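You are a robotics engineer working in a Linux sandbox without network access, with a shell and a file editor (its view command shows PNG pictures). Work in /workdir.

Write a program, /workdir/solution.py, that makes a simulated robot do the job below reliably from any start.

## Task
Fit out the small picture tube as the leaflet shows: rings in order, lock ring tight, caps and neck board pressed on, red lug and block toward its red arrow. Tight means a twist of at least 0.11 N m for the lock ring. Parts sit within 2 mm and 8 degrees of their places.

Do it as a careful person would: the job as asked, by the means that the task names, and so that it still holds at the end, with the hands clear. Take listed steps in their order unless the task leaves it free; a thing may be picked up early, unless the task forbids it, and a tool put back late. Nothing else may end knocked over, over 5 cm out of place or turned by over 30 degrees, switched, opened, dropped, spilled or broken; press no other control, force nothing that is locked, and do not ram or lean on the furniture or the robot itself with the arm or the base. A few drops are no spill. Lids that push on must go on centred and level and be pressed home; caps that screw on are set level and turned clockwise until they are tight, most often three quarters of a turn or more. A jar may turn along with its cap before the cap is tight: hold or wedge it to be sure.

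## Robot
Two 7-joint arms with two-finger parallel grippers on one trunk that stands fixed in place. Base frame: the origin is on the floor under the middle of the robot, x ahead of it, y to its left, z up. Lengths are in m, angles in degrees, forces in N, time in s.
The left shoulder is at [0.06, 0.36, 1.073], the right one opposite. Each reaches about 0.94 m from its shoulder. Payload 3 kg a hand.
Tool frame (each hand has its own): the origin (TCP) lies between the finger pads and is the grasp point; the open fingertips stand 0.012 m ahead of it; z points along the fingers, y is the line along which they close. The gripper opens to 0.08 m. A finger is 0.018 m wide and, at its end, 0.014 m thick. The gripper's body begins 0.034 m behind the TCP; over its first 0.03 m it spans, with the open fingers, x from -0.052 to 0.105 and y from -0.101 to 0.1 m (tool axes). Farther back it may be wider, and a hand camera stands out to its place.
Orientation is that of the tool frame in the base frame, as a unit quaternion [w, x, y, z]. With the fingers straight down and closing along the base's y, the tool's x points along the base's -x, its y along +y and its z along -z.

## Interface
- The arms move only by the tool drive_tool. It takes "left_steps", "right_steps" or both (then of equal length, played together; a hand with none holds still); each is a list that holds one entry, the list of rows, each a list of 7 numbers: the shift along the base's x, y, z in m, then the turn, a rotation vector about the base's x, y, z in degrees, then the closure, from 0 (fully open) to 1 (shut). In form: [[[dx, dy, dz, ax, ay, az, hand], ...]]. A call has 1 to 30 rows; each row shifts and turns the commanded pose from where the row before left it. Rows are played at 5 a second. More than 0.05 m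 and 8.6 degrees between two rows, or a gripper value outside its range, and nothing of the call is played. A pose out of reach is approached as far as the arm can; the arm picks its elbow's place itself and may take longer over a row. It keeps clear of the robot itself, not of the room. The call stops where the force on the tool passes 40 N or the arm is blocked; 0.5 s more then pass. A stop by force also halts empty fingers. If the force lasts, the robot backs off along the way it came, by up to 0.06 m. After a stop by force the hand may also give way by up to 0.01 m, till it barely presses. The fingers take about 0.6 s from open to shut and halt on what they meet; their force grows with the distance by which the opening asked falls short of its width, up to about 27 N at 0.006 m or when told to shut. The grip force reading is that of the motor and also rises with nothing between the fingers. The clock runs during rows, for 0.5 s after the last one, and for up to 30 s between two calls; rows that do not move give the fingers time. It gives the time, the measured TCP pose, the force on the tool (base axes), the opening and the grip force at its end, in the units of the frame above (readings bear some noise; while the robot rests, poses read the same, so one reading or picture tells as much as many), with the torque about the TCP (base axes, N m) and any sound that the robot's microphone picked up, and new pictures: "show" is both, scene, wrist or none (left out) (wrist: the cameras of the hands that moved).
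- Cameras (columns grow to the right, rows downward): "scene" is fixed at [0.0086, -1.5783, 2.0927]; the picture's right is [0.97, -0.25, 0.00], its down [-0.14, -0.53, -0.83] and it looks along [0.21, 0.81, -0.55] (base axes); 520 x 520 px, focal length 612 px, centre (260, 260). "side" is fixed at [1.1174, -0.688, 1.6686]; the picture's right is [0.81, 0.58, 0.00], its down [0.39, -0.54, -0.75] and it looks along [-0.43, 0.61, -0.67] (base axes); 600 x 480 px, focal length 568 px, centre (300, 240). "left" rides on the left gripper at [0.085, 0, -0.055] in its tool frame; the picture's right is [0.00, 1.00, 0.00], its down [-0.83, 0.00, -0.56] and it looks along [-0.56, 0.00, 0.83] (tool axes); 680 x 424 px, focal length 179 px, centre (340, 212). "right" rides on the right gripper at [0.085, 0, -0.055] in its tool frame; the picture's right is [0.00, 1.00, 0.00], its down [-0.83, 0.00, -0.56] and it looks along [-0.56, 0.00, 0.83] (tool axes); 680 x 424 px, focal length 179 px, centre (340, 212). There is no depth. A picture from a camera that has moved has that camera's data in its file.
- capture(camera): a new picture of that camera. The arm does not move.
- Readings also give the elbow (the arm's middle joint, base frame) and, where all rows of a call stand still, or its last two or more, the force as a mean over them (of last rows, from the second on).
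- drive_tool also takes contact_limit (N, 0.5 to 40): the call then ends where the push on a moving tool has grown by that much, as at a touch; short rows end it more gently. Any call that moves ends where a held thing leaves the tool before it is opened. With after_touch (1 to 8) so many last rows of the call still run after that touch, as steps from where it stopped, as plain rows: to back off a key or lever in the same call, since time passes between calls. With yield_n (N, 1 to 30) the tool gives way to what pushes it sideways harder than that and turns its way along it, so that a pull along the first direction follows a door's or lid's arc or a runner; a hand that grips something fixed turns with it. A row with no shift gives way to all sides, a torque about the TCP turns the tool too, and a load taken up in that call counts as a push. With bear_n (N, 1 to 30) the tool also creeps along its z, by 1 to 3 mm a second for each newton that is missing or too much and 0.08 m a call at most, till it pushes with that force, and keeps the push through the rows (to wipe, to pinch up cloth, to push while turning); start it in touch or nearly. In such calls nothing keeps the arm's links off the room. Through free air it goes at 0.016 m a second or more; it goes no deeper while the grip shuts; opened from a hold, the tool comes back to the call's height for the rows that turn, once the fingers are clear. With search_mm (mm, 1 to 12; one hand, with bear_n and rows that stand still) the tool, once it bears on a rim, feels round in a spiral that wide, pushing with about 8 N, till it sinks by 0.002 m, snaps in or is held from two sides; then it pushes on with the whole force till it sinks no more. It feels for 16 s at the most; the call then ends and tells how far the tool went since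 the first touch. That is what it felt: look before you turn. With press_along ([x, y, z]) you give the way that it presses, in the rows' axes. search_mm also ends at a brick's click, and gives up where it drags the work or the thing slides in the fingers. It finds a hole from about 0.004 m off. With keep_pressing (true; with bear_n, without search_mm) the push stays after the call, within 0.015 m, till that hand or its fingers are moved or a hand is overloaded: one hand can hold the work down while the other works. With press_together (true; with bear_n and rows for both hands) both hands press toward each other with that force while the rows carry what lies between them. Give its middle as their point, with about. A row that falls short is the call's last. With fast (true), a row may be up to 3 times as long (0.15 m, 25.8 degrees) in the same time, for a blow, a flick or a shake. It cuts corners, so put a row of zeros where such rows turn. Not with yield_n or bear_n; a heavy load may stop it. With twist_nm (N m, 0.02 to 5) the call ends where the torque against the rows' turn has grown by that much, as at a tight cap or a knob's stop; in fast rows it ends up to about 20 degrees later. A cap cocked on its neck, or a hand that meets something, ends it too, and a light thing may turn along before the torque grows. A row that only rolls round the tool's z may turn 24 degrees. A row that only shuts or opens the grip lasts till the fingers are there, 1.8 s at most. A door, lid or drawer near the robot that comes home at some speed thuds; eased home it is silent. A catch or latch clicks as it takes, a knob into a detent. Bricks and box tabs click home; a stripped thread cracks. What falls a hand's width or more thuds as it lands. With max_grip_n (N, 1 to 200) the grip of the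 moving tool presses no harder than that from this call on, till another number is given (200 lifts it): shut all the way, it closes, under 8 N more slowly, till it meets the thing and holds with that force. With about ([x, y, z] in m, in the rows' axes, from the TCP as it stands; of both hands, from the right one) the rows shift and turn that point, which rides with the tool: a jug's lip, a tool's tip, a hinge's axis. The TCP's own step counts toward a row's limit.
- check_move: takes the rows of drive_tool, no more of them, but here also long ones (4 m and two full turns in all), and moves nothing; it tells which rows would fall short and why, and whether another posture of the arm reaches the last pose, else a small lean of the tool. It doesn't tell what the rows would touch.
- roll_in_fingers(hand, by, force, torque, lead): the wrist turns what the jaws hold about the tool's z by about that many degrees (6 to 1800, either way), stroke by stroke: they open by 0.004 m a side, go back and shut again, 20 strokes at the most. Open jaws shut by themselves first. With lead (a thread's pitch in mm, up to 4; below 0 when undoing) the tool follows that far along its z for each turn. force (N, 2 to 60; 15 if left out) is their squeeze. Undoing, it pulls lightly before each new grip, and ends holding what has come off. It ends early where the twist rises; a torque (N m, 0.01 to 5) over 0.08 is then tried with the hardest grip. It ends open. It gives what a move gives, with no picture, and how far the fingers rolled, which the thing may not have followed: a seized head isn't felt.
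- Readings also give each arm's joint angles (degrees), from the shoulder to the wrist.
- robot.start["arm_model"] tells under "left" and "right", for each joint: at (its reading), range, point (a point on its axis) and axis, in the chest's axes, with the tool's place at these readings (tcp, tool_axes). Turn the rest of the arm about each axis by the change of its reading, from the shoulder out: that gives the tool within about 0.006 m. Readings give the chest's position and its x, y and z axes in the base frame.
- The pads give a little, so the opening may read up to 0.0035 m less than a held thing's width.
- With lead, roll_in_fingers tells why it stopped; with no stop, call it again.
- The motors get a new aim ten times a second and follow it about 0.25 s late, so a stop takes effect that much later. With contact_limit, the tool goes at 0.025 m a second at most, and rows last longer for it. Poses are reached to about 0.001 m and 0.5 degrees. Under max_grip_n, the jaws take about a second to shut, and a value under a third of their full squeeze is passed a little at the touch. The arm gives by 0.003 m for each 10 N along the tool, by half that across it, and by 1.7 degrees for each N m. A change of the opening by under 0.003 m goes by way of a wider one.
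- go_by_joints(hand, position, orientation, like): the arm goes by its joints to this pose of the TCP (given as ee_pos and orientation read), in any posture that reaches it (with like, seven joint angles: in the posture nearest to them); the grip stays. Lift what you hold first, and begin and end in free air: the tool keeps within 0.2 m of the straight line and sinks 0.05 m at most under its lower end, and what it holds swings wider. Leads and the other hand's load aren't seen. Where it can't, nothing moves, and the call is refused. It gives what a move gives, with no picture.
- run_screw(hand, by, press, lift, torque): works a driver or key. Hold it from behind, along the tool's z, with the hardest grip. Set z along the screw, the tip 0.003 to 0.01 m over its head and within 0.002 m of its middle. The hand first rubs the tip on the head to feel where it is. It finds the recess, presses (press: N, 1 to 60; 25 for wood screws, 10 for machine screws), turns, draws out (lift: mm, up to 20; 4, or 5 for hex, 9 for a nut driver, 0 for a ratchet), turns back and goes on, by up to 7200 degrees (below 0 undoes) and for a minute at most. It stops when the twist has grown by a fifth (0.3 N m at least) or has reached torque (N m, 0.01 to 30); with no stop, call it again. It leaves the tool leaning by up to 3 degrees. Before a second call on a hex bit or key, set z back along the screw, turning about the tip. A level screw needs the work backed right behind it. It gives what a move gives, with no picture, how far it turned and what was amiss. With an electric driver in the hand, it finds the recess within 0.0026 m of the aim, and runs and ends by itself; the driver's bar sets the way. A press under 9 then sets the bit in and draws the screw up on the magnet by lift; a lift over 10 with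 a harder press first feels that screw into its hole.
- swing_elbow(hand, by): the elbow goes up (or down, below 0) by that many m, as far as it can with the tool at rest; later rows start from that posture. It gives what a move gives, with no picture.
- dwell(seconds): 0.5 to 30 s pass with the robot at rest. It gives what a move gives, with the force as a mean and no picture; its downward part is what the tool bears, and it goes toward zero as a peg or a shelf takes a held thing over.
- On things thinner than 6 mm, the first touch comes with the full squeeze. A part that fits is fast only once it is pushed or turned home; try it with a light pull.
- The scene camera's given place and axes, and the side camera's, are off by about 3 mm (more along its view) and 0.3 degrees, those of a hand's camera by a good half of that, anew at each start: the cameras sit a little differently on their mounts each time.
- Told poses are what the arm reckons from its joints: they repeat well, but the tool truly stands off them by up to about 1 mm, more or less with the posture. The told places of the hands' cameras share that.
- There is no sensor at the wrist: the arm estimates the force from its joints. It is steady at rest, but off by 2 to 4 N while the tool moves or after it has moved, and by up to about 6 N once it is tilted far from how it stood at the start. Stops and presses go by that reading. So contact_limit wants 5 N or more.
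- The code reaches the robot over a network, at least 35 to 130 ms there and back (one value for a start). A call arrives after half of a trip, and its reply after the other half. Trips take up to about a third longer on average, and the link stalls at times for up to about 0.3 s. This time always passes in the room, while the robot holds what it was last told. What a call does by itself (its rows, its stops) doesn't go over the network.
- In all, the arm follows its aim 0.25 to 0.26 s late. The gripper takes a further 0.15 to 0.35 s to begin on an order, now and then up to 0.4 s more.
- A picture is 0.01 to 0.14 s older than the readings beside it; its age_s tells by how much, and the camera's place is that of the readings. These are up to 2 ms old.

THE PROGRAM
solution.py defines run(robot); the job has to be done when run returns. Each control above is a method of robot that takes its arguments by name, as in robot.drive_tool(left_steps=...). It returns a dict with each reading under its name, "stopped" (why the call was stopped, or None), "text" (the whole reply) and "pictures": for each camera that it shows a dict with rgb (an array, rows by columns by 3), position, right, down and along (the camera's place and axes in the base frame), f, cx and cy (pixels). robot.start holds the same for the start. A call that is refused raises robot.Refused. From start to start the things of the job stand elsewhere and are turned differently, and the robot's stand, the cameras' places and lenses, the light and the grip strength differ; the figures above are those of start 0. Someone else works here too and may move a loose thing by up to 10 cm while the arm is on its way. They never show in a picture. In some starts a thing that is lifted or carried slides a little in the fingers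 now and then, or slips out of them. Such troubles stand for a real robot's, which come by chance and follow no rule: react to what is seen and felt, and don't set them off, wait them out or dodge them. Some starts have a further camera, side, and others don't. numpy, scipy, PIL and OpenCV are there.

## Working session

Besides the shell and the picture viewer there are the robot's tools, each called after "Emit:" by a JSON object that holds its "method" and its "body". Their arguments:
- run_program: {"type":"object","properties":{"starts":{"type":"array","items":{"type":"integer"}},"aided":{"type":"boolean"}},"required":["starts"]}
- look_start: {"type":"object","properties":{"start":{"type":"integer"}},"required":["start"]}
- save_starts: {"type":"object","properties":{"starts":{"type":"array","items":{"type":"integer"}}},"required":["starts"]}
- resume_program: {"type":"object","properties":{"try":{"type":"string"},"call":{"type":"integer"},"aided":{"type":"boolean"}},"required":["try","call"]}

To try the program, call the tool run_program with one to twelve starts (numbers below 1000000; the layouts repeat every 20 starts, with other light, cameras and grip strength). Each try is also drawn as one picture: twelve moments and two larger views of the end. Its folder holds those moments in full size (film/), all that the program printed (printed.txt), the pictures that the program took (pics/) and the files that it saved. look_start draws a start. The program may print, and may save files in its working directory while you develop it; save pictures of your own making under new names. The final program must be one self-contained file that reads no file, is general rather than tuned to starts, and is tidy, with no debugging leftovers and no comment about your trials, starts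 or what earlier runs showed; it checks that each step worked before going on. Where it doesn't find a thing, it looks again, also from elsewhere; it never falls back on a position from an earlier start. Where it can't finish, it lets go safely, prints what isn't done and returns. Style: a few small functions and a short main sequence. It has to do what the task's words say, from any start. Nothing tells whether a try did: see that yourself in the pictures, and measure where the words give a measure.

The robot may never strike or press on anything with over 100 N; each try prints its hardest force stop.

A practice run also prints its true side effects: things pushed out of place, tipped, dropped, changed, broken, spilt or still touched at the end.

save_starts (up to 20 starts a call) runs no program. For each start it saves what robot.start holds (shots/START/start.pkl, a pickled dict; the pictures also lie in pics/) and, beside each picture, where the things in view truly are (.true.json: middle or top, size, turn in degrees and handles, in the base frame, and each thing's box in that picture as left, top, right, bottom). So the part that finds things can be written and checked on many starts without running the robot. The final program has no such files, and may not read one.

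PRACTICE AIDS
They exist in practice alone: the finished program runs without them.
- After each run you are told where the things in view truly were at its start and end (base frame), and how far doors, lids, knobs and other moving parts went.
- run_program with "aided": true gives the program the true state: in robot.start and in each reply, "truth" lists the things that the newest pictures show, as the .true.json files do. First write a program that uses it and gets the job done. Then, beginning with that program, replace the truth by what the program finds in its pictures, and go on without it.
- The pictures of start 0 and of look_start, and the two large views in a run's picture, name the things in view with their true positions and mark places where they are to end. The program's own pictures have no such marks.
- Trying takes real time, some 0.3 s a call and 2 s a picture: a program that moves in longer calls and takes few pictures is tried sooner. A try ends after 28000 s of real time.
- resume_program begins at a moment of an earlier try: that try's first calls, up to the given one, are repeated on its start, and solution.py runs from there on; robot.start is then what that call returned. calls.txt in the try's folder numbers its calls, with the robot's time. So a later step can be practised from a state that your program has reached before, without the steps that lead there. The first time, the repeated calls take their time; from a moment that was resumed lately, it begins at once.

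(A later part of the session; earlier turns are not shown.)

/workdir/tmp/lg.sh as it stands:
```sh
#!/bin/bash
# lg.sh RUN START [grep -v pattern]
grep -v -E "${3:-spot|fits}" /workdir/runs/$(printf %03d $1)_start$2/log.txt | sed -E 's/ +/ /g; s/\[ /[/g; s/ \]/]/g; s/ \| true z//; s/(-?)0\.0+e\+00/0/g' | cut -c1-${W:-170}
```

Emit:
{"method": "run_program", "body": {"starts": [41,57,40,43,44,45,46,48,49,51,52,55], "aided": true}}

```text
start 41: the program ran to its end; ended at 1087 s after 686 calls; force stops 0; side effects: pt cap2 is still touched; picture: runs/025_start41/film.png
truly, at the start (base frame, m): small picture tube middle [0.778, 0.219, 1.031], turned 3.0 degrees; degaussing coil middle [0.728, 0.566, 0.92], turned -92.0 degrees; small yoke middle [0.729, 0.608, 0.955], turned -92.0 degrees; magnet ring middle [0.751, -0.041, 0.919], turned -11.0 degrees; magnet ring middle [0.822, 0.025, 0.919], turned -2.0 degrees; spacer ring middle [0.681, -0.106, 0.919], turned -92.0 degrees; magnet ring middle [0.686, 0.03, 0.919], turned -11.0 degrees; magnet ring middle [0.749, -0.109, 0.919], turned -2.0 degrees; spacer ring middle [0.819, -0.043, 0.919], turned -92.0 degrees; magnet ring middle [0.754, 0.027, 0.919], turned -11.0 degrees; magnet ring middle [0.683, -0.038, 0.919], turned -2.0 degrees; push-on cap middle [0.598, -0.021, 0.908], turned -30.0 degrees; push-on cap middle [0.748, -0.284, 0.908], turned 98.0 degrees; push-on cap middle [0.625, -0.159, 0.908], turned 99.0 degrees; push-on cap middle [0.83, -0.271, 0.908], turned 120.0 degrees; lock ring middle [0.817, -0.111, 0.923], turned -92.0 degrees
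truly, at the end (base frame, m): small picture tube middle [0.778, 0.219, 1.031], turned 3.0 degrees; degaussing coil middle [0.778, 0.219, 0.972], turned -177.0 degrees; small yoke middle [0.729, 0.608, 0.955], turned -92.0 degrees; magnet ring middle [0.751, -0.041, 0.919], turned -11.0 degrees; magnet ring middle [0.822, 0.025, 0.919], turned -2.0 degrees; spacer ring middle [0.681, -0.106, 0.919], turned -92.0 degrees; magnet ring middle [0.686, 0.03, 0.919], turned -11.0 degrees; magnet ring middle [0.749, -0.109, 0.919], turned -2.0 degrees; spacer ring middle [0.819, -0.043, 0.919], turned -92.0 degrees; magnet ring middle [0.754, 0.027, 0.919], turned -11.0 degrees; magnet ring middle [0.683, -0.038, 0.919], turned -2.0 degrees; push-on cap middle [0.901, 0.13, 0.977], turned -12.0 degrees; push-on cap middle [0.655, 0.309, 0.977], turned -162.0 degrees; push-on cap middle [0.403, -0.253, 1.458], turned 74.0 degrees; push-on cap middle [0.663, 0.119, 0.977], turned -155.0 degrees; lock ring middle [0.817, -0.111, 0.923], turned -92.0 degrees
Trouble with a cap: the cap didn't snap on.
Trouble with a cap: the robot refused: it found no way there; nothing moved.
Trouble with a cap: the robot refused: it found no way there; nothing moved.
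Trouble with a cap: the robot refused: it found no way there; nothing moved.
Trouble with a cap: the robot refused: it found no way there; nothing moved.
The hands may not be clear: the robot refused: it found no way there; nothing moved.
Not done: a cap, the yoke, a purple ring, a purple ring, a grey ring, a green ring, a green ring, a grey ring, a blue ring, a blue ring, a black ring, tightening the lock ring, turning the lug to the arrow, the neck board.

start 57: the program ran to its end; ended at 1346 s after 842 calls; force stops 0; side effects: none; picture: runs/025_start57/film.png
truly, at the start (base frame, m): small picture tube middle [0.678, 0.24, 1.031], turned -180.0 degrees; degaussing coil middle [0.624, 0.52, 0.92], turned -85.0 degrees; small yoke middle [0.62, 0.562, 0.955], turned -85.0 degrees; magnet ring middle [0.636, -0.048, 0.919], turned -11.0 degrees; magnet ring middle [0.706, 0.018, 0.919], turned -2.0 degrees; spacer ring middle [0.566, -0.113, 0.919], turned -92.0 degrees; magnet ring middle [0.57, 0.023, 0.919], turned -11.0 degrees; magnet ring middle [0.634, -0.115, 0.919], turned -2.0 degrees; spacer ring middle [0.704, -0.05, 0.919], turned -92.0 degrees; magnet ring middle [0.638, 0.02, 0.919], turned -11.0 degrees; magnet ring middle [0.568, -0.045, 0.919], turned -2.0 degrees; push-on cap middle [0.499, -0.076, 0.908], turned -41.0 degrees; push-on cap middle [0.633, -0.162, 0.916], turned -125.0 degrees; push-on cap middle [0.601, -0.223, 0.908], turned 3.0 degrees; push-on cap middle [0.71, -0.226, 0.908], turned 178.0 degrees; lock ring middle [0.702, -0.118, 0.923], turned -92.0 degrees
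truly, at the end (base frame, m): small picture tube middle [0.676, 0.24, 1.031], turned -180.0 degrees; degaussing coil middle [0.675, 0.239, 0.972], turned 1.0 degrees; small yoke middle [0.676, 0.245, 1.069], turned 179.0 degrees; magnet ring middle [0.675, 0.24, 1.081], turned -23.0 degrees; magnet ring middle [0.675, 0.239, 1.084], turned -23.0 degrees; spacer ring middle [0.676, 0.24, 1.087], turned -96.0 degrees; magnet ring middle [0.676, 0.24, 1.09], turned -22.0 degrees; magnet ring middle [0.676, 0.24, 1.093], turned -4.0 degrees; spacer ring middle [0.676, 0.24, 1.096], turned -111.0 degrees; magnet ring middle [0.676, 0.24, 1.102], turned -3.0 degrees; magnet ring middle [0.676, 0.24, 1.099], turned 40.0 degrees; push-on cap middle [0.796, 0.145, 0.977], turned -23.0 degrees; push-on cap middle [0.558, 0.144, 0.977], turned -36.0 degrees; push-on cap middle [0.794, 0.335, 0.977], turned -44.0 degrees; push-on cap middle [0.556, 0.334, 0.977], turned 160.0 degrees; lock ring middle [0.676, 0.24, 1.109], turned -73.0 degrees
All done.

start 40: the program ran to its end; ended at 1245 s after 726 calls; force stops 0; side effects: none; picture: runs/025_start40/film.png
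truly, at the start (base frame, m): small picture tube middle [0.768, 0.097, 1.031], turned 9.0 degrees; degaussing coil middle [0.721, 0.412, 0.92], turned -90.0 degrees; small yoke middle [0.72, 0.454, 0.955], turned -90.0 degrees; magnet ring middle [0.745, -0.197, 0.919], turned -7.0 degrees; magnet ring middle [0.811, -0.127, 0.919], turned 2.0 degrees; spacer ring middle [0.679, -0.267, 0.919], turned -88.0 degrees; magnet ring middle [0.675, -0.131, 0.919], turned -7.0 degrees; magnet ring middle [0.747, -0.265, 0.919], turned 2.0 degrees; spacer ring middle [0.813, -0.195, 0.919], turned -88.0 degrees; magnet ring middle [0.743, -0.129, 0.919], turned -7.0 degrees; magnet ring middle [0.677, -0.199, 0.919], turned 2.0 degrees; push-on cap middle [0.632, -0.428, 0.908], turned 24.0 degrees; push-on cap middle [0.617, -0.088, 0.908], turned 73.0 degrees; push-on cap middle [0.598, -0.307, 0.908], turned 35.0 degrees; push-on cap middle [0.607, -0.388, 0.908], turned 90.0 degrees; lock ring middle [0.815, -0.263, 0.923], turned -88.0 degrees
truly, at the end (base frame, m): small picture tube middle [0.739, 0.094, 1.031], turned 8.0 degrees; degaussing coil middle [0.738, 0.094, 0.972], turned 8.0 degrees; small yoke middle [0.74, 0.089, 1.069], turned 5.0 degrees; magnet ring middle [0.739, 0.093, 1.084], turned 43.0 degrees; magnet ring middle [0.739, 0.093, 1.081], turned 24.0 degrees; spacer ring middle [0.739, 0.093, 1.087], turned -47.0 degrees; magnet ring middle [0.739, 0.093, 1.093], turned -135.0 degrees; magnet ring middle [0.739, 0.093, 1.09], turned 25.0 degrees; spacer ring middle [0.74, 0.093, 1.096], turned -65.0 degrees; magnet ring middle [0.74, 0.093, 1.102], turned 2.0 degrees; magnet ring middle [0.74, 0.093, 1.099], turned 3.0 degrees; push-on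 cap middle [0.608, 0.171, 0.977], turned 52.0 degrees; push-on cap middle [0.635, -0.017, 0.977], turned 89.0 degrees; push-on cap middle [0.871, 0.017, 0.977], turned -148.0 degrees; lock ring middle [0.739, 0.093, 1.109], turned -89.0 degrees; small neck board middle [0.739, 0.094, 1.163], turned 9.0 degrees
All done.

start 43: the program ran to its end; ended at 1271 s after 785 calls; force stops 0; side effects: none; picture: runs/025_start43/film.png
truly, at the start (base frame, m): small picture tube middle [0.674, 0.282, 1.031], turned -92.0 degrees; degaussing coil middle [0.672, 0.608, 0.92], turned -87.0 degrees; small yoke middle [0.669, 0.649, 0.955], turned -87.0 degrees; magnet ring middle [0.697, 0.004, 0.919], turned -8.0 degrees; magnet ring middle [0.764, 0.073, 0.919], turned 1.0 degrees; spacer ring middle [0.631, -0.065, 0.919], turned -89.0 degrees; magnet ring middle [0.628, 0.071, 0.919], turned -8.0 degrees; magnet ring middle [0.699, -0.064, 0.919], turned 1.0 degrees; spacer ring middle [0.765, 0.005, 0.919], turned -89.0 degrees; magnet ring middle [0.696, 0.072, 0.919], turned -8.0 degrees; magnet ring middle [0.629, 0.003, 0.919], turned 1.0 degrees; push-on cap middle [0.616, -0.224, 0.908], turned 66.0 degrees; push-on cap middle [0.53, 0.231, 0.908], turned 166.0 degrees; push-on cap middle [0.549, -0.05, 0.908], turned 20.0 degrees; push-on cap middle [0.693, -0.205, 0.908], turned -84.0 degrees; lock ring middle [0.767, -0.063, 0.923], turned -89.0 degrees
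truly, at the end (base frame, m): small picture tube middle [0.673, 0.281, 1.031], turned -92.0 degrees; degaussing coil middle [0.672, 0.28, 0.972], turned -92.0 degrees; small yoke middle [0.668, 0.281, 1.069], turned -91.0 degrees; magnet ring middle [0.673, 0.281, 1.081], turned -47.0 degrees; magnet ring middle [0.673, 0.282, 1.084], turned -32.0 degrees; spacer ring middle [0.673, 0.281, 1.087], turned -99.0 degrees; magnet ring middle [0.673, 0.281, 1.09], turned -33.0 degrees; magnet ring middle [0.673, 0.281, 1.093], turned 37.0 degrees; spacer ring middle [0.672, 0.281, 1.096], turned -112.0 degrees; magnet ring middle [0.673, 0.282, 1.102], turned -11.0 degrees; magnet ring middle [0.673, 0.282, 1.099], turned 26.0 degrees; push-on cap middle [0.582, 0.404, 0.977], turned 121.0 degrees; push-on cap middle [0.772, 0.397, 0.977], turned 57.0 degrees; push-on cap middle [0.763, 0.159, 0.977], turned 76.0 degrees; push-on cap middle [0.573, 0.166, 0.977], turned 11.0 degrees; lock ring middle [0.673, 0.281, 1.109], turned -83.0 degrees
Trouble with the neck board: it slipped out of the fingers.
All done.

start 44: the program ran to its end; ended at 1281 s after 837 calls; force stops 2, the hardest at 40 N; side effects: none; picture: runs/025_start44/film.png
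truly, at the start (base frame, m): small picture tube middle [0.739, 0.23, 1.031], turned -96.0 degrees; degaussing coil middle [0.673, 0.572, 0.92], turned -93.0 degrees; small yoke middle [0.674, 0.614, 0.955], turned -93.0 degrees; magnet ring middle [0.664, -0.048, 0.919], turned -11.0 degrees; magnet ring middle [0.734, 0.017, 0.919], turned -2.0 degrees; spacer ring middle [0.593, -0.113, 0.919], turned -92.0 degrees; magnet ring middle [0.598, 0.023, 0.919], turned -11.0 degrees; magnet ring middle [0.661, -0.116, 0.919], turned -2.0 degrees; spacer ring middle [0.732, -0.051, 0.919], turned -92.0 degrees; magnet ring middle [0.666, 0.02, 0.919], turned -11.0 degrees; magnet ring middle [0.596, -0.045, 0.919], turned -2.0 degrees; push-on cap middle [0.736, -0.288, 0.908], turned -73.0 degrees; push-on cap middle [0.623, -0.272, 0.908], turned -154.0 degrees; push-on cap middle [0.724, -0.247, 0.908], turned -126.0 degrees; push-on cap middle [0.696, -0.208, 0.916], turned 72.0 degrees; lock ring middle [0.729, -0.119, 0.923], turned -92.0 degrees
truly, at the end (base frame, m): small picture tube middle [0.736, 0.226, 1.031], turned -96.0 degrees; degaussing coil middle [0.736, 0.227, 0.972], turned -96.0 degrees; small yoke middle [0.731, 0.227, 1.069], turned -94.0 degrees; magnet ring middle [0.736, 0.226, 1.084], turned -13.0 degrees; magnet ring middle [0.736, 0.226, 1.081], turned -26.0 degrees; spacer ring middle [0.736, 0.226, 1.087], turned -109.0 degrees; magnet ring middle [0.735, 0.226, 1.093], turned -32.0 degrees; magnet ring middle [0.736, 0.226, 1.09], turned -9.0 degrees; spacer ring middle [0.736, 0.226, 1.096], turned -118.0 degrees; magnet ring middle [0.735, 0.226, 1.102], turned -28.0 degrees; magnet ring middle [0.736, 0.226, 1.099], turned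 32.0 degrees; push-on cap middle [0.819, 0.099, 0.977], turned 15.0 degrees; push-on cap middle [0.842, 0.336, 0.977], turned -102.0 degrees; push-on cap middle [0.63, 0.117, 0.977], turned -42.0 degrees; push-on cap middle [0.653, 0.354, 0.977], turned -54.0 degrees; lock ring middle [0.736, 0.227, 1.109], turned -82.0 degrees
Trouble with a cap: the hand met something.
Trouble with a cap: the hand met something.
Trouble with a green ring: the robot refused: it found no way there; nothing moved.
All done.

start 45: the program ran to its end; ended at 1135 s after 708 calls; force stops 0; side effects: none; picture: runs/025_start45/film.png
truly, at the start (base frame, m): small picture tube middle [0.73, 0.232, 1.031], turned -93.0 degrees; degaussing coil middle [0.712, 0.564, 0.92], turned -87.0 degrees; small yoke middle [0.709, 0.606, 0.955], turned -87.0 degrees; magnet ring middle [0.73, -0.053, 0.919], turned -9.0 degrees; magnet ring middle [0.798, 0.015, 0.919], turned 0.0 degrees; spacer ring middle [0.662, -0.121, 0.919], turned -90.0 degrees; magnet ring middle [0.662, 0.015, 0.919], turned -9.0 degrees; magnet ring middle [0.73, -0.121, 0.919], turned 0.0 degrees; spacer ring middle [0.798, -0.053, 0.919], turned -90.0 degrees; magnet ring middle [0.73, 0.015, 0.919], turned -9.0 degrees; magnet ring middle [0.662, -0.053, 0.919], turned 0.0 degrees; push-on cap middle [0.63, -0.266, 0.908], turned 14.0 degrees; push-on cap middle [0.601, -0.125, 0.908], turned -153.0 degrees; push-on cap middle [0.589, -0.168, 0.908], turned 25.0 degrees; push-on cap middle [0.779, -0.229, 0.908], turned -156.0 degrees; lock ring middle [0.798, -0.121, 0.923], turned -90.0 degrees
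truly, at the end (base frame, m): small picture tube middle [0.732, 0.232, 1.031], turned -92.0 degrees; degaussing coil middle [0.731, 0.232, 0.972], turned -92.0 degrees; small yoke middle [0.727, 0.232, 1.069], turned -90.0 degrees; magnet ring middle [0.732, 0.232, 1.081], turned -15.0 degrees; magnet ring middle [0.732, 0.232, 1.084], turned -18.0 degrees; spacer ring middle [0.732, 0.232, 1.087], turned -103.0 degrees; magnet ring middle [0.732, 0.232, 1.09], turned -30.0 degrees; magnet ring middle [0.732, 0.232, 1.093], turned 36.0 degrees; spacer ring middle [0.732, 0.232, 1.096], turned -54.0 degrees; magnet ring middle [0.732, 0.232, 1.102], turned -19.0 degrees; magnet ring middle [0.732, 0.232, 1.099], turned 27.0 degrees; push-on cap middle [0.822, 0.109, 0.977], turned 100.0 degrees; push-on cap middle [0.641, 0.354, 0.977], turned -33.0 degrees; push-on cap middle [0.831, 0.347, 0.977], turned -23.0 degrees; push-on cap middle [0.633, 0.116, 0.977], turned -71.0 degrees; lock ring middle [0.732, 0.232, 1.109], turned -83.0 degrees
All done.

start 46: the program ran to its end; ended at 522 s after 419 calls; force stops 0; side effects: none; picture: runs/025_start46/film.png
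truly, at the start (base frame, m): small picture tube middle [0.675, 0.226, 1.031], turned -95.0 degrees; degaussing coil middle [0.613, 0.576, 0.92], turned -91.0 degrees; small yoke middle [0.612, 0.618, 0.955], turned -91.0 degrees; magnet ring middle [0.63, -0.053, 0.919], turned -9.0 degrees; magnet ring middle [0.698, 0.015, 0.919], turned 0.0 degrees; spacer ring middle [0.562, -0.121, 0.919], turned -90.0 degrees; magnet ring middle [0.562, 0.015, 0.919], turned -9.0 degrees; magnet ring middle [0.63, -0.121, 0.919], turned 0.0 degrees; spacer ring middle [0.698, -0.053, 0.919], turned -90.0 degrees; magnet ring middle [0.63, 0.015, 0.919], turned -9.0 degrees; magnet ring middle [0.562, -0.053, 0.919], turned 0.0 degrees; push-on cap middle [0.627, -0.248, 0.908], turned 55.0 degrees; push-on cap middle [0.67, -0.249, 0.908], turned -17.0 degrees; push-on cap middle [0.561, -0.285, 0.908], turned -166.0 degrees; push-on cap middle [0.534, -0.172, 0.916], turned 170.0 degrees; lock ring middle [0.698, -0.121, 0.923], turned -90.0 degrees
truly, at the end (base frame, m): small picture tube middle [0.675, 0.226, 1.031], turned -95.0 degrees; degaussing coil middle [0.613, 0.576, 0.92], turned -91.0 degrees; small yoke middle [0.612, 0.618, 0.955], turned -91.0 degrees; magnet ring middle [0.63, -0.053, 0.919], turned -9.0 degrees; magnet ring middle [0.698, 0.015, 0.919], turned 0.0 degrees; spacer ring middle [0.562, -0.121, 0.919], turned -90.0 degrees; magnet ring middle [0.562, 0.015, 0.919], turned -9.0 degrees; magnet ring middle [0.63, -0.121, 0.919], turned 0.0 degrees; spacer ring middle [0.698, -0.053, 0.919], turned -90.0 degrees; magnet ring middle [0.63, 0.015, 0.919], turned -9.0 degrees; magnet ring middle [0.562, -0.053, 0.919], turned 0.0 degrees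; push-on cap middle [0.627, -0.248, 0.908], turned 55.0 degrees; push-on cap middle [0.67, -0.249, 0.908], turned -17.0 degrees; push-on cap middle [0.561, -0.285, 0.908], turned -166.0 degrees; push-on cap middle [0.534, -0.172, 0.916], turned 170.0 degrees; lock ring middle [0.698, -0.121, 0.923], turned -90.0 degrees
Trouble with finding the parts: not found: yoke.
Trouble with finding the parts: not found: yoke.
Trouble with finding the parts: not found: yoke.
Trouble with finding the parts: not found: yoke.
Trouble with finding the parts: not found: yoke.
Not done: finding the parts, the coil, a cap, a cap, a cap, a cap, the yoke, a purple ring, a purple ring, a grey ring, a green ring, a green ring, a grey ring, a blue ring, a blue ring, a black ring, tightening the lock ring, turning the lug to the arrow, the neck board.

start 48: the program ran to its end; ended at 1220 s after 770 calls; force stops 0; side effects: none; picture: runs/025_start48/film.png
truly, at the start (base frame, m): small picture tube middle [0.604, 0.186, 1.031], turned -92.0 degrees; degaussing coil middle [0.582, 0.495, 0.92], turned -91.0 degrees; small yoke middle [0.582, 0.537, 0.955], turned -91.0 degrees; magnet ring middle [0.59, -0.104, 0.919], turned -12.0 degrees; magnet ring middle [0.662, -0.04, 0.919], turned -3.0 degrees; spacer ring middle [0.518, -0.168, 0.919], turned -93.0 degrees; magnet ring middle [0.526, -0.032, 0.919], turned -12.0 degrees; magnet ring middle [0.586, -0.172, 0.919], turned -3.0 degrees; spacer ring middle [0.658, -0.108, 0.919], turned -93.0 degrees; magnet ring middle [0.594, -0.036, 0.919], turned -12.0 degrees; magnet ring middle [0.522, -0.1, 0.919], turned -3.0 degrees; push-on cap middle [0.543, -0.248, 0.916], turned -10.0 degrees; push-on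 cap middle [0.445, -0.078, 0.908], turned 8.0 degrees; push-on cap middle [0.44, 0.036, 0.908], turned 10.0 degrees; push-on cap middle [0.479, -0.299, 0.908], turned 2.0 degrees; lock ring middle [0.654, -0.176, 0.923], turned -93.0 degrees
truly, at the end (base frame, m): small picture tube middle [0.6, 0.187, 1.031], turned -91.0 degrees; degaussing coil middle [0.601, 0.187, 0.972], turned -92.0 degrees; small yoke middle [0.595, 0.187, 1.069], turned -92.0 degrees; magnet ring middle [0.601, 0.187, 1.081], turned -131.0 degrees; magnet ring middle [0.6, 0.186, 1.084], turned -24.0 degrees; spacer ring middle [0.601, 0.186, 1.087], turned -39.0 degrees; magnet ring middle [0.6, 0.186, 1.09], turned -26.0 degrees; magnet ring middle [0.6, 0.186, 1.093], turned 28.0 degrees; spacer ring middle [0.6, 0.186, 1.096], turned -135.0 degrees; magnet ring middle [0.6, 0.187, 1.102], turned -44.0 degrees; magnet ring middle [0.6, 0.186, 1.099], turned 18.0 degrees; push-on cap middle [0.508, 0.308, 0.977], turned 122.0 degrees; push-on cap middle [0.698, 0.304, 0.977], turned -94.0 degrees; push-on cap middle [0.693, 0.066, 0.977], turned 38.0 degrees; push-on cap middle [0.503, 0.07, 0.977], turned 165.0 degrees; lock ring middle [0.601, 0.187, 1.109], turned -102.0 degrees
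All done.

start 49: the program ran to its end; ended at 1320 s after 812 calls; force stops 0; side effects: none; picture: runs/025_start49/film.png
truly, at the start (base frame, m): small picture tube middle [0.773, 0.219, 1.031], turned -89.0 degrees; degaussing coil middle [0.668, 0.539, 0.92], turned -97.0 degrees; small yoke middle [0.672, 0.581, 0.955], turned -97.0 degrees; magnet ring middle [0.695, -0.051, 0.919], turned -11.0 degrees; magnet ring middle [0.765, 0.015, 0.919], turned -2.0 degrees; spacer ring middle [0.625, -0.116, 0.919], turned -92.0 degrees; magnet ring middle [0.629, 0.02, 0.919], turned -11.0 degrees; magnet ring middle [0.693, -0.119, 0.919], turned -2.0 degrees; spacer ring middle [0.763, -0.053, 0.919], turned -92.0 degrees; magnet ring middle [0.697, 0.017, 0.919], turned -11.0 degrees; magnet ring middle [0.627, -0.048, 0.919], turned -2.0 degrees; push-on cap middle [0.65, -0.283, 0.908], turned -151.0 degrees; push-on cap middle [0.559, -0.11, 0.908], turned 154.0 degrees; push-on cap middle [0.706, -0.276, 0.908], turned -72.0 degrees; push-on cap middle [0.551, -0.25, 0.908], turned -152.0 degrees; lock ring middle [0.761, -0.121, 0.923], turned -92.0 degrees
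truly, at the end (base frame, m): small picture tube middle [0.772, 0.222, 1.031], turned -90.0 degrees; degaussing coil middle [0.773, 0.222, 0.972], turned -90.0 degrees; small yoke middle [0.767, 0.222, 1.069], turned -90.0 degrees; magnet ring middle [0.772, 0.222, 1.081], turned -21.0 degrees; magnet ring middle [0.772, 0.222, 1.084], turned -21.0 degrees; spacer ring middle [0.772, 0.222, 1.087], turned -106.0 degrees; magnet ring middle [0.772, 0.222, 1.09], turned -25.0 degrees; magnet ring middle [0.772, 0.222, 1.093], turned -4.0 degrees; spacer ring middle [0.771, 0.222, 1.096], turned -54.0 degrees; magnet ring middle [0.772, 0.222, 1.102], turned -20.0 degrees; magnet ring middle [0.772, 0.222, 1.099], turned 31.0 degrees; push-on cap middle [0.677, 0.341, 0.977], turned 134.0 degrees; push-on cap middle [0.677, 0.103, 0.977], turned 11.0 degrees; lock ring middle [0.772, 0.222, 1.109], turned -77.0 degrees; small neck board middle [0.586, 0.148, 0.915], turned -174.0 degrees; kettle lid middle [0.628, -0.505, 1.037], turned 180.0 degrees
Trouble with the neck board: the fingers came down on something.
Trouble with the neck board: the fingers came down on something.
Trouble with the neck board: the fingers came down on something.
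Trouble with the neck board: the fingers came down on something.
Trouble with the neck board: the fingers came down on something.
Not done: the neck board.

start 51: the program ran to its end; ended at 1276 s after 783 calls; force stops 0; side effects: none; picture: runs/025_start51/film.png
truly, at the start (base frame, m): small picture tube middle [0.693, 0.187, 1.031], turned 87.0 degrees; degaussing coil middle [0.676, 0.489, 0.92], turned -92.0 degrees; small yoke middle [0.676, 0.531, 0.955], turned -92.0 degrees; magnet ring middle [0.717, -0.083, 0.919], turned -9.0 degrees; magnet ring middle [0.786, -0.015, 0.919], turned 0.0 degrees; spacer ring middle [0.649, -0.151, 0.919], turned -90.0 degrees; magnet ring middle [0.65, -0.015, 0.919], turned -9.0 degrees; magnet ring middle [0.717, -0.151, 0.919], turned 0.0 degrees; spacer ring middle [0.785, -0.083, 0.919], turned -90.0 degrees; magnet ring middle [0.718, -0.015, 0.919], turned -9.0 degrees; magnet ring middle [0.649, -0.083, 0.919], turned 0.0 degrees; push-on cap middle [0.718, -0.335, 0.908], turned -168.0 degrees; push-on cap middle [0.649, -0.296, 0.908], turned -89.0 degrees; push-on cap middle [0.529, -0.152, 0.908], turned -166.0 degrees; push-on cap middle [0.785, -0.326, 0.908], turned -22.0 degrees; lock ring middle [0.785, -0.151, 0.923], turned -90.0 degrees
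truly, at the end (base frame, m): small picture tube middle [0.694, 0.187, 1.031], turned 86.0 degrees; degaussing coil middle [0.695, 0.187, 0.972], turned -94.0 degrees; small yoke middle [0.699, 0.187, 1.069], turned 86.0 degrees; magnet ring middle [0.695, 0.187, 1.081], turned -31.0 degrees; magnet ring middle [0.695, 0.187, 1.084], turned -23.0 degrees; spacer ring middle [0.694, 0.187, 1.087], turned -111.0 degrees; magnet ring middle [0.695, 0.187, 1.09], turned -36.0 degrees; magnet ring middle [0.694, 0.187, 1.093], turned 30.0 degrees; spacer ring middle [0.695, 0.187, 1.096], turned -60.0 degrees; magnet ring middle [0.695, 0.188, 1.102], turned -38.0 degrees; magnet ring middle [0.694, 0.187, 1.099], turned 29.0 degrees; push-on cap middle [0.608, 0.312, 0.977], turned -75.0 degrees; push-on cap middle [0.781, 0.062, 0.977], turned -39.0 degrees; push-on cap middle [0.797, 0.299, 0.977], turned 116.0 degrees; push-on cap middle [0.592, 0.075, 0.977], turned 64.0 degrees; lock ring middle [0.695, 0.187, 1.109], turned -85.0 degrees
Trouble with the yoke: not found: yoke.
All done.

start 52: the program ran to its end; ended at 1095 s after 692 calls; force stops 0; side effects: none; picture: runs/025_start52/film.png
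truly, at the start (base frame, m): small picture tube middle [0.684, 0.231, 1.031], turned -8.0 degrees; degaussing coil middle [0.621, 0.531, 0.92], turned -85.0 degrees; small yoke middle [0.616, 0.573, 0.955], turned -85.0 degrees; magnet ring middle [0.656, -0.036, 0.919], turned -12.0 degrees; magnet ring middle [0.727, 0.029, 0.919], turned -3.0 degrees; spacer ring middle [0.584, -0.101, 0.919], turned -93.0 degrees; magnet ring middle [0.591, 0.035, 0.919], turned -12.0 degrees; magnet ring middle [0.652, -0.104, 0.919], turned -3.0 degrees; spacer ring middle [0.724, -0.039, 0.919], turned -93.0 degrees; magnet ring middle [0.659, 0.032, 0.919], turned -12.0 degrees; magnet ring middle [0.588, -0.033, 0.919], turned -3.0 degrees; push-on cap middle [0.594, -0.24, 0.908], turned -36.0 degrees; push-on cap middle [0.492, -0.086, 0.908], turned -14.0 degrees; push-on cap middle [0.735, -0.254, 0.908], turned 51.0 degrees; push-on cap middle [0.506, 0.011, 0.908], turned -139.0 degrees; lock ring middle [0.72, -0.107, 0.923], turned -93.0 degrees
truly, at the end (base frame, m): small picture tube middle [0.682, 0.231, 1.031], turned -8.0 degrees; degaussing coil middle [0.682, 0.231, 0.972], turned -8.0 degrees; small yoke middle [0.681, 0.227, 1.069], turned -9.0 degrees; magnet ring middle [0.682, 0.231, 1.081], turned -29.0 degrees; magnet ring middle [0.682, 0.231, 1.084], turned -29.0 degrees; spacer ring middle [0.681, 0.231, 1.087], turned -110.0 degrees; magnet ring middle [0.682, 0.231, 1.09], turned -30.0 degrees; magnet ring middle [0.682, 0.231, 1.093], turned -13.0 degrees; spacer ring middle [0.682, 0.231, 1.096], turned -121.0 degrees; magnet ring middle [0.682, 0.231, 1.102], turned -16.0 degrees; magnet ring middle [0.682, 0.231, 1.099], turned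 32.0 degrees; push-on cap middle [0.813, 0.309, 0.977], turned -38.0 degrees; push-on cap middle [0.577, 0.342, 0.977], turned 53.0 degrees; push-on cap middle [0.551, 0.154, 0.977], turned 140.0 degrees; push-on cap middle [0.787, 0.121, 0.977], turned -109.0 degrees; lock ring middle [0.682, 0.231, 1.109], turned -83.0 degrees
All done.

start 55: the program ran to its end; ended at 1163 s after 724 calls; force stops 0; side effects: none; picture: runs/025_start55/film.png
truly, at the start (base frame, m): small picture tube middle [0.706, 0.134, 1.031], turned -90.0 degrees; degaussing coil middle [0.685, 0.437, 0.92], turned -90.0 degrees; small yoke middle [0.684, 0.479, 0.955], turned -90.0 degrees; magnet ring middle [0.68, -0.153, 0.919], turned -9.0 degrees; magnet ring middle [0.748, -0.085, 0.919], turned 0.0 degrees; spacer ring middle [0.612, -0.221, 0.919], turned -90.0 degrees; magnet ring middle [0.612, -0.085, 0.919], turned -9.0 degrees; magnet ring middle [0.68, -0.221, 0.919], turned 0.0 degrees; spacer ring middle [0.748, -0.153, 0.919], turned -90.0 degrees; magnet ring middle [0.68, -0.085, 0.919], turned -9.0 degrees; magnet ring middle [0.612, -0.153, 0.919], turned 0.0 degrees; push-on cap middle [0.664, -0.364, 0.908], turned -48.0 degrees; push-on cap middle [0.661, -0.326, 0.908], turned 83.0 degrees; push-on cap middle [0.625, -0.353, 0.908], turned -24.0 degrees; push-on cap middle [0.707, -0.029, 0.908], turned 101.0 degrees; lock ring middle [0.748, -0.221, 0.923], turned -90.0 degrees
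truly, at the end (base frame, m): small picture tube middle [0.706, 0.134, 1.031], turned -90.0 degrees; degaussing coil middle [0.707, 0.134, 0.972], turned -90.0 degrees; small yoke middle [0.701, 0.134, 1.069], turned -91.0 degrees; magnet ring middle [0.706, 0.134, 1.081], turned -121.0 degrees; magnet ring middle [0.707, 0.135, 1.084], turned -21.0 degrees; spacer ring middle [0.706, 0.134, 1.087], turned -37.0 degrees; magnet ring middle [0.706, 0.134, 1.093], turned -48.0 degrees; magnet ring middle [0.706, 0.134, 1.09], turned 37.0 degrees; spacer ring middle [0.706, 0.134, 1.096], turned -53.0 degrees; magnet ring middle [0.706, 0.134, 1.102], turned -34.0 degrees; magnet ring middle [0.706, 0.135, 1.099], turned -9.0 degrees; push-on cap middle [0.611, 0.253, 0.977], turned -2.0 degrees; push-on cap middle [0.802, 0.015, 0.977], turned -167.0 degrees; push-on cap middle [0.801, 0.253, 0.977], turned -75.0 degrees; push-on cap middle [0.612, 0.015, 0.977], turned 52.0 degrees; lock ring middle [0.706, 0.134, 1.109], turned -78.0 degrees
All done.
```

```bash
cd /workdir; W=230 tmp/lg.sh 25 41 "spot|fits" | tail -62
```

```text
[393 658] took [0.0005 0.0003 -0.0006 -0.0641 -0.0079] 0.0144
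[403 673] way cap None left 2.0 [0.6748 -0.1671 0.9276 525. -37.] [0.8894 0.3199 0.9876 182.6875 -37.]
[409 681] top 0.40371567
[409 681] fine cap [0.6727 -0.1708 0.908 0. 180.] 0.62 err [-0.3 0.2] yaw 77 z 0.916 tilt 180
[409 681] way cap cap to move right 0.1 [0.6734 -0.1704 0.9252 390. -20.] [0.6771 -0.1675 0.9252 510. -20.]
[420 701] top 0.3628171
[420 701] fine cap [0.6731 -0.1711 0.908 0. 180.] 0.61 err [0.1 -0.1] yaw 77 z 0.916 tilt 180
[425 707] took [0.0002 -0.0001 -0.0006 0.0883 -0.0563] 0.0144
[435 722] way cap None left 2.0 [0.6748 -0.1671 0.9276 525. -37.] [0.8894 0.3199 0.9876 182.6875 -37.]
[446 741] top 0.3269757
[446 741] fine cap [0.6773 -0.1686 0.908 0. 180.] 0.60 err [-0.7 0.4] yaw -41 z 0.916 tilt 180
[446 741] way cap cap to tip right 0.4 [0.6737 -0.1665 0.9241 510. -45.] [0.6737 -0.1665 0.9241 510. -45.]
[457 761] top 0.21033262
[457 761] fine cap [0.6778 -0.1684 0.908 0. 180.] 0.48 err [-0.2 0.6] yaw -41 z 0.916 tilt 180
[462 767] took [0.0002 0.0001 0.0005 -0.0054 0.2797] 0.0144
[472 781] way cap None left 2.0 [0.6748 -0.1671 0.9276 525. -37.] [0.8894 0.3199 0.9876 182.6875 -37.]
[483 798] fine cap [0.6836 -0.1696 0.908 -4.2188 90.] 0.57 err [0.6 0.4] yaw 89 z 0.916 tilt 90
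[489 804] mouth [np.float32(0.6483257), np.float32(0.6734764)]
[489 804] way cap cap to tip right 1.0 [0.6882 -0.1699 0.9238 175.7812 20.] [0.6882 -0.1699 0.9238 175.7812 20.]
[500 824] fine cap [0.6847 -0.1698 0.908 1.4062 90.] 0.64 err [1.7 0.2] yaw -86 z 0.916 tilt 90
[505 830] took [0.0001 -0.0001 -0. -0.169 0.1712] 0.0144
[513 843] way cap None right 0.4 [0.7977 -0.1717 0.9282 510. -15.] [0.6864 0.0292 0.9422 315. -15.]
[519 850] top 0.39243233
[519 850] fine cap [0.7917 -0.1691 0.908 0. 180.] 0.52 err [-0.3 0.9] yaw -57 z 0.916 tilt 180
[519 850] way cap cap to move right 0.2 [0.7909 -0.1689 0.9252 165. -20.] [0.6786 -0.1675 0.9252 30. -20.]
[525 858] top 0.47960111
[525 858] fine cap [0.7918 -0.1696 0.908 0. 180.] 0.64 err [-0.2 0.4] yaw -57 z 0.916 tilt 180
[529 864] took [-0.0002 -0.0001 -0.0003 -0.0319 -0.0079] 0.0144
[538 879] way cap None left 2.0 [0.6748 -0.1671 0.9276 165. -37.] [0.8894 0.3199 0.9876 182.6875 -37.]
[549 897] top 0.31758615
[549 897] fine cap [0.6773 -0.1675 0.908 0. 180.] 0.60 err [0.3 0.5] yaw 78 z 0.916 tilt 180
[549 897] way cap cap to tip left 0.5 [0.6737 -0.1697 0.9241 210. -45.] [0.6737 -0.1697 0.9241 210. -45.]
[555 904] top 0.22242677
[555 904] fine cap [0.6775 -0.1677 0.908 0. 180.] 0.55 err [0.5 0.3] yaw 78 z 0.916 tilt 180
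[560 910] took [-0. 0.0004 -0.0009 -0.2013 0.0208] 0.0148
[568 923] way cap None left 2.0 [0.6748 -0.1671 0.9276 525. -37.] [0.8894 0.3199 0.9876 182.6875 -37.]
[576 936] fine cap [0.6769 -0.1618 0.908 -78.2812 90.] 0.63 err [-0.1 1.2] yaw 90 z 0.916 tilt 87
[582 941] mouth [np.float32(0.4591497), np.float32(0.5771982)]
[582 941] way cap cap to tip left 2.7 [0.6759 -0.1573 0.9238 281.7188 20.] [0.6759 -0.1573 0.9238 281.7188 20.]
[588 949] fine cap [0.6767 -0.162 0.908 -77.8125 90.] 0.59 err [-0.3 1.] yaw -90 z 0.916 tilt 87
[593 955] took [0.0006 0.0002 -0.0003 -0.2707 0.0033] 0.0148
[603 971] way cap None left 2.0 [0.6748 -0.1671 0.9276 525. -37.] [0.8894 0.3199 0.9876 182.6875 -37.]
[609 979] top 0.4069157
[609 979] fine cap [0.6717 -0.171 0.908 0. 180.] 0.63 err [-0.3 -0.] yaw -86 z 0.916 tilt 180
[609 979] way cap cap to move right 0.1 [0.6724 -0.1706 0.9252 390. -20.] [0.6771 -0.1675 0.9252 510. -20.]
[620 1000] top 0.3431132
[620 1000] fine cap [0.6718 -0.172 0.908 0. 180.] 0.63 err [-0.2 -1.] yaw -86 z 0.916 tilt 180
[625 1007] took [0.0002 -0.0002 -0.0002 0.0455 0.1807] 0.0148
[635 1023] way cap None left 2.0 [0.6748 -0.1671 0.9276 525. -37.] [0.8894 0.3199 0.9876 182.6875 -37.]
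[646 1041] top 0.3242429
[646 1041] fine cap [0.6771 -0.1677 0.908 0. 180.] 0.60 err [0.1 0.3] yaw -26 z 0.916 tilt 180
[646 1041] way cap cap to tip right 0.5 [0.6734 -0.1656 0.9241 510. -45.] [0.6734 -0.1656 0.9241 510. -45.]
[657 1059] top 0.23376091
[657 1059] fine cap [0.6768 -0.1677 0.908 0. 180.] 0.48 err [-0.2 0.3] yaw -26 z 0.916 tilt 180
[662 1066] took [-0.0001 -0.0002 -0.0004 -0.1603 0.0166] 0.0148
[666 1072] TROUBLE a cap the robot refused: it found no way there; nothing moved
[666 1072] ===== a cap
[670 1076] TROUBLE a cap the robot refused: it found no way there; nothing moved
[670 1076] ===== a cap
[674 1080] TROUBLE a cap the robot refused: it found no way there; nothing moved
[674 1080] ===== a cap
[678 1084] TROUBLE a cap the robot refused: it found no way there; nothing moved
```

```bash
cd /workdir && W=200 tmp/lg.sh 25 46 "fits" | grep -E "yoke" | head -20; W=200 tmp/lg.sh 25 51 "fits" | grep -E "spot yoke|TROUBLE"; for s in 40 41 43 44 45 48 49 52 55 57; do echo $s $(grep "spot yoke" runs/025_start$s/log.txt | awk '{print $(NF-8+0)}' | head -0) $(grep "spot yoke" runs/025_start$s/log.txt | sed -E 's/.*\] ([0-9.]+) err.*/\1/'); done
```

```text
[30 44] spot yoke [0.6191 0.6196 0.908 0. 0.] 0.22 err [7.1 1.6] yaw -89 z 0.955 tilt 0
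[35 52] spot yoke [0.6196 0.6214 0.908 0. 0.] 0.22 err [7.6 3.4] yaw -89 z 0.955 tilt 0
[40 58] spot yoke [0.5002 0.7555 0.908 0. 0.] 0.14 err [-111.8 137.5] yaw -89 z 0.955 tilt 0
[45 62] spot yoke [0.8345 0.2984 0.908 0. 0.] 0.14 err [222.5 -319.6] yaw -89 z 0.955 tilt 0
[53 72] spot yoke [0.3445 -0.0592 0.908 0. 0.] 0.13 err [-267.5 -677.2] yaw -89 z 0.955 tilt 0
[61 81] spot yoke [0.6189 0.6191 0.908 0. 0.] 0.20 err [6.9 1.1] yaw -89 z 0.955 tilt 0
[66 88] spot yoke [0.9798 0.3908 0.908 0. 0.] 0.14 err [367.8 -227.2] yaw -89 z 0.955 tilt 0
[74 99] spot yoke [0.5923 -0.3667 0.908 0. 0.] 0.11 err [-19.7 -984.7] yaw -89 z 0.955 tilt 0
[82 108] spot yoke [0.6181 0.6181 0.908 0. 0.] 0.19 err [6.1 0.1] yaw -89 z 0.955 tilt 0
[82 108] TROUBLE finding the parts not found: yoke
[113 147] spot yoke [0.6211 0.6197 0.908 0. 0.] 0.20 err [9.1 1.7] yaw -89 z 0.955 tilt 0
[118 155] spot yoke [0.6209 0.6208 0.908 0. 0.] 0.24 err [8.9 2.8] yaw -89 z 0.955 tilt 0
[123 160] spot yoke [0.5006 0.7553 0.908 0. 0.] 0.14 err [-111.4 137.3] yaw -89 z 0.955 tilt 0
[128 165] spot yoke [0.8342 0.2986 0.908 0. 0.] 0.14 err [222.2 -319.4] yaw -89 z 0.955 tilt 0
[136 174] spot yoke [0.3456 -0.0516 0.908 0. 0.] 0.14 err [-266.4 -669.6] yaw -89 z 0.955 tilt 0
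[144 183] spot yoke [0.6181 0.6197 0.908 0. 0.] 0.19 err [6.1 1.7] yaw -89 z 0.955 tilt 0
[149 188] spot yoke [0.9781 0.393 0.908 0. 0.] 0.14 err [366.1 -225.] yaw -89 z 0.955 tilt 0
[157 200] spot yoke [0.6098 -0.3591 0.908 0. 0.] 0.11 err [-2.2 -977.1] yaw -89 z 0.955 tilt 0
[165 209] spot yoke [0.6205 0.6188 0.908 0. 0.] 0.18 err [8.5 0.8] yaw -89 z 0.955 tilt 0
[165 209] TROUBLE finding the parts not found: yoke
[29 44] spot yoke [0.684 0.5323 0.908 0. 0.] 0.28 err [8. 1.3] yaw -88 z 0.955 tilt 0
[178 322] spot yoke [0.6817 0.5298 0.908 0. 0.] 0.39 err [5.7 -1.2] yaw -88 z 0.955 tilt 0
[184 329] spot yoke [0.6742 0.5138 0.908 0. 0.] 0.19 err [-1.8 -17.2] yaw -88 z 0.955 tilt 0
[189 339] spot yoke [0.6838 0.5324 0.908 0. 0.] 0.23 err [7.8 1.4] yaw -88 z 0.955 tilt 0
[194 343] spot yoke [0.6801 0.5296 0.908 0. 0.] 0.20 err [4.1 -1.4] yaw -88 z 0.955 tilt 0
[199 348] spot yoke [0.6803 0.5327 0.908 0. 0.] 0.16 err [4.3 1.7] yaw -88 z 0.955 tilt 0
[204 353] spot yoke [0.345 0.0519 0.908 0. 0.] 0.14 err [-331. -479.1] yaw -88 z 0.955 tilt 0
[212 364] spot yoke [0.347 -0.0606 0.908 0. 0.] 0.14 err [-329. -591.6] yaw -88 z 0.955 tilt 0
[220 373] spot yoke [0.4231 0.6834 0.908 0. 0.] 0.11 err [-252.9 152.4] yaw -88 z 0.955 tilt 0
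[225 380] spot yoke [0.5708 0.102 0.908 0. 0.] 0.16 err [-105.2 -429.] yaw -88 z 0.955 tilt 0
[233 393] spot yoke [1.0153 -0.3528 0.908 0. 0.] 0.12 err [339.3 -883.8] yaw -88 z 0.955 tilt 0
[241 405] spot yoke [0.6805 0.5328 0.908 0. 0.] 0.21 err [4.5 1.8] yaw -88 z 0.955 tilt 0
[241 405] TROUBLE the yoke not found: yoke
[257 431] spot yoke [0.682 0.5294 0.908 0. 0.] 0.26 err [6. -1.6] yaw -88 z 0.955 tilt 0
40 0.45 0.35 0.37
41 0.42
43 0.43 0.47 0.48
44 0.37 0.29 0.30
45 0.48 0.45 0.47
48 0.33 0.39 0.44
49 0.49 0.45 0.39
52 0.44 0.47 0.35
55 0.49 0.49 0.48
57 0.63 0.38 0.52
```

```bash
cd /workdir && W=200 tmp/lg.sh 25 41 "spot|fits" | sed -n 8,62p;  W=200 tmp/lg.sh 25 57 "spot|fits" | grep -E "mouth|way cap|fine cap"
```

```text
[43 68] took [0.0002 0.0001 -0.0001 0.1135 0.0591] 0.0237
[49 77] inhand [-0.7905 0.381 12.2] tilt 0 yaw -0 0.0237
[49 77] in hand coil [-0.0001 0.0003 0.0001 -0.2188 -1.3125] 0.24
[53 83] >> l stopped in row 6 (left hand): touch [0.6597 0.2136 0.9823 2.768 11.3631] [1.6 -0.7 -0.4]
[53 83] coil down [0.0001 0.0001 0.0004 -0.0133 0.0636] [1.6 -0.7 -0.4]
[60 97] tube tube [0.7782 0.2197 0.9 2.875 0.] 0.45 err [0.2 0.7] yaw -0 z 1.031 tilt 0
[60 97] coil seated [-0.0007 -0.0003 0. -0.25 0.4375] 0.19
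[60 97] ===== a cap
[60 97] way cap None right 0.4 [0.8297 -0.2682 0.9191 120. -44.] [0.6603 0.117 0.9871 205.375 -44.]
[71 127] top 0.93635195
[71 127] fine cap [0.8308 -0.2713 0.9 0. 0.] 0.67 err [0.8 -0.3] yaw 60 z 0.908 tilt 0
[76 133] took [-0.0002 -0.0002 -0.0005 -0.0815 0.2082] 0.0152
[83 142] inhand [0.5004 -0.1962 9.444] tilt 0 yaw 0 0.0152
[83 142] pin [-0.0004 -0.0005] 0.43
[87 147] >> r stopped in row 4 (right hand): touch [0.6604 0.1169 0.9879 204.8752 -43.7247] [-0.3 0.1 4.2]
[87 147] down [0.0005 0.0003 0.0008 -0.4998 0.2753] [-0.3 0.1 4.2]
[88 154] >> r the right tool went since the first touch: [0.0008, 0.002, -0.001]|heard: snap|stopped in row 10 (right hand): it sank and bears again, or is held from two sides [0.6609 0.119 0.9863 205
[88 154] pressed True [0.001 0.0024 -0.0008 -0.314 -0.0321] [1. 0.2 2.1]
[90 156] ===== a cap
[90 156] way cap None left 0.8 [0.5963 -0.0197 0.9196 165. -37.] [0.8986 0.1306 0.9876 182.875 -37.]
[101 180] top 0.9965362
[101 180] fine cap [0.5984 -0.0203 0.9 0. 0.] 0.72 err [0.4 0.7] yaw 30 z 0.908 tilt 0
[106 187] took [0. -0.0006 0. -0.3553 -0.2864] 0.0148
[113 197] inhand [0.5967 -0.3778 8.3927] tilt 0 yaw -15 0.0148
[113 197] pin [0.0004 -0.0004] 0.40
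[117 201] down [0.0001 0.0002 0.001 -0.1922 -0.4486] [0.3 -1.5 2.2]
[118 207] >> l the left tool went since the first touch: [-0.001, -0.0001, -0.0012]|heard: snap|stopped in row 10 (left hand): it sank and bears again, or is held from two sides [0.8982 0.1301 0.9872 
[118 207] pressed True [-0.0008 -0. -0.0004 0.1947 -1.5347] [-2.4 -1.6 3.8]
[120 209] ===== a cap
[120 209] way cap None right 1.0 [0.7476 -0.2806 0.9191 120. -44.] [0.6514 0.3059 0.9871 220.375 -44.]
[131 231] top 0.89111274
[131 231] fine cap [0.7489 -0.2843 0.9 0. 0.] 0.60 err [0.9 -0.3] yaw 82 z 0.908 tilt 0
[136 237] took [-0.0002 -0.0004 0.0002 0.0109 0.256] 0.0148
[143 248] inhand [0.5069 -0.0743 8.844] tilt 1 yaw -22 0.0148
[143 248] pin [0.0012 0.0012] 0.42
[147 252] >> r stopped in row 4 (right hand): touch [0.6527 0.3075 0.9886 220.3165 -43.8405] [0.3 -0.2 1.5]
[147 252] down [0.0001 0.0004 0.0015 -0.0585 0.1595] [0.3 -0.2 1.5]
[148 260] >> r the right tool went since the first touch: [-0.0005, -0.0011, -0.0011]|heard: snap|stopped in row 10 (right hand): it sank and bears again, or is held from two sides [0.652 0.3065 0.987
[148 260] pressed True [-0.0006 -0.0006 -0. -0.7045 -1.4421] [-0.2 0.3 1.2]
[150 262] ===== a cap
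[150 262] way cap None left 1.2 [0.6213 -0.1582 0.9183 0. 26.] [0.8888 0.3245 0.9863 310.375 26.]
[161 283] fine cap [0.6268 -0.1597 0.9 8.4375 90.] 0.62 err [1.8 -0.7] yaw 89 z 0.908 tilt 87
[161 283] way cap cap to move right 0.8 [0.6268 -0.1597 0.9215 98.4375 0.] [0.6779 -0.1679 0.9295 90. 0.]
[172 302] top 1.0345135
[172 302] fine cap [0.6263 -0.1575 0.9 0. 0.] 0.36 err [1.3 1.5] yaw 81 z 0.908 tilt 87
[172 302] way cap None left 1.2 [0.621 -0.1569 0.9183 353. 26.] [0.8888 0.3245 0.9863 310.375 26.]
[183 320] fine cap [0.6274 -0.1596 0.9 8.4375 90.] 0.61 err [2.4 -0.6] yaw 89 z 0.908 tilt 87
[183 320] way cap cap to move right 0.8 [0.6274 -0.1596 0.9215 98.4375 0.] [0.6779 -0.1679 0.9295 90. 0.]
[194 340] fine cap [0.6266 -0.1593 0.9 -0.9375 90.] 0.38 err [1.6 -0.3] yaw 80 z 0.908 tilt 87
[199 347] took [0.0001 0.0005 -0.0006 0.1271 -0.] 0.0163
[209 359] way cap None left 1.1 [0.6741 -0.1642 0.9263 315. 26.] [0.8888 0.3245 0.9863 310.375 26.]
[213 372] >> r BY JOINTS [-131. 57.9 143.9 115.7 -32.7 112.5 -32.2] -> [-15.7 -37. -6.8 118.8 -4.2 97.8 -67.8] [0.3602 -0.5104 1.3026 46.1565 0.0156] [2.2 1. 0.1]
[225 394] fine cap [0.6786 -0.1684 0.908 -0.4688 90.] 0.68 err [0.6 -0.4] yaw -89 z 0.916 tilt 90
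[233 408] mouth [np.float32(0.6192692), np.float32(0.6126058)]
[233 408] way cap cap to tip right 0.8 [0.6832 -0.1684 0.9238 179.5312 20.] [0.6832 -0.1684 0.9238 179.5312 20.]
[60 90] way cap None right 1.0 [0.7083 -0.2252 0.9199 120. -30.] [0.5564 0.3317 0.9879 225.4688 -30.]
[71 119] fine cap [0.7093 -0.2249 0.9 -92.3438 90.] 0.58 err [-0.7 1.1] yaw 90 z 0.908 tilt 87
[71 119] way cap cap to move right 2.1 [0.7093 -0.2253 0.9164 87.6562 -40.] [0.5906 -0.1765 0.9244 15. -40.]
[77 127] fine cap [0.7093 -0.2253 0.9 -87.6562 90.] 0.62 err [-0.7 0.8] yaw -86 z 0.908 tilt 87
[92 147] way cap None left 0.3 [0.589 -0.1753 0.9279 150. -30.] [0.5564 0.3317 0.9879 225.4688 -30.]
[103 178] fine cap [0.5908 -0.1762 0.908 16.875 90.] 0.65 err [0.8 -0.2] yaw -87 z 0.916 tilt 87
[109 183] mouth [np.float32(0.63801616), np.float32(0.85312855)]
[109 183] way cap cap to tip left 0.3 [0.5867 -0.1774 0.9241 196.875 -45.] [0.5867 -0.1774 0.9241 196.875 -45.]
[115 189] fine cap [0.5909 -0.1759 0.908 19.2188 90.] 0.63 err [0.9 0.1] yaw -85 z 0.916 tilt 87
[128 208] way cap None left 0.3 [0.559 -0.1742 0.9279 510. -30.] [0.5564 0.3317 0.9879 225.4688 -30.]
[134 228] fine cap [0.5658 -0.1755 0.908 0. 0.] 0.67 err [-0.2 0.5] yaw -87 z 0.916 tilt 0
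[151 254] way cap None left 1.2 [0.6017 -0.2231 0.9202 135. -15.] [0.7975 0.1452 0.9882 217.9688 -15.]
[159 274] fine cap [0.6016 -0.2218 0.9 -90.4688 90.] 0.64 err [0.6 1.2] yaw 87 z 0.908 tilt 87
[159 274] way cap cap to move right 1.5 [0.6016 -0.2222 0.9164 89.5312 -40.] [0.5906 -0.1765 0.9244 15. -40.]
[170 296] fine cap [0.6012 -0.2214 0.9 -94.6875 90.] 0.62 err [0.2 1.6] yaw 82 z 0.908 tilt 87
[185 316] way cap None left 0.6 [0.4963 -0.0762 0.92 0. 0.] [0.7957 0.1447 0.988 375.4688 0.]
[196 341] fine cap [0.4985 -0.0758 0.9 0. 0.] 0.66 err [-0.5 0.2] yaw 41 z 0.908 tilt 0
[215 369] way cap None left 1.2 [0.5872 -0.1727 0.9263 315. 26.] [0.7928 0.3394 0.9863 307.9688 26.]
[223 388] fine cap [0.5877 -0.1745 0.908 15.9375 90.] 0.66 err [-0.3 1.5] yaw -89 z 0.916 tilt 87
[233 408] mouth [np.float32(0.5502204), np.float32(0.89119923)]
[233 408] way cap cap to tip left 0.3 [0.5836 -0.1756 0.9241 195.9375 -45.] [0.5836 -0.1756 0.9241 195.9375 -45.]
[241 422] fine cap [0.5884 -0.1758 0.908 16.875 90.] 0.61 err [0.4 0.2] yaw -88 z 0.916 tilt 87
[254 440] way cap None left 1.2 [0.5572 -0.1716 0.9263 315. 26.] [0.7928 0.3394 0.9863 307.9688 26.]
[262 460] fine cap [0.5676 -0.174 0.908 0. 0.] 0.69 err [-0.4 -0.] yaw 39 z 0.916 tilt 0
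[281 491] way cap None right 1.3 [0.6324 -0.1639 0.9202 120. -15.] [0.5595 0.1432 0.9882 210.4688 -15.]
[292 508] fine cap [0.6329 -0.1636 0.908 0. 0.] 0.68 err [-0.1 -1.6] yaw -55 z 0.916 tilt 0
```

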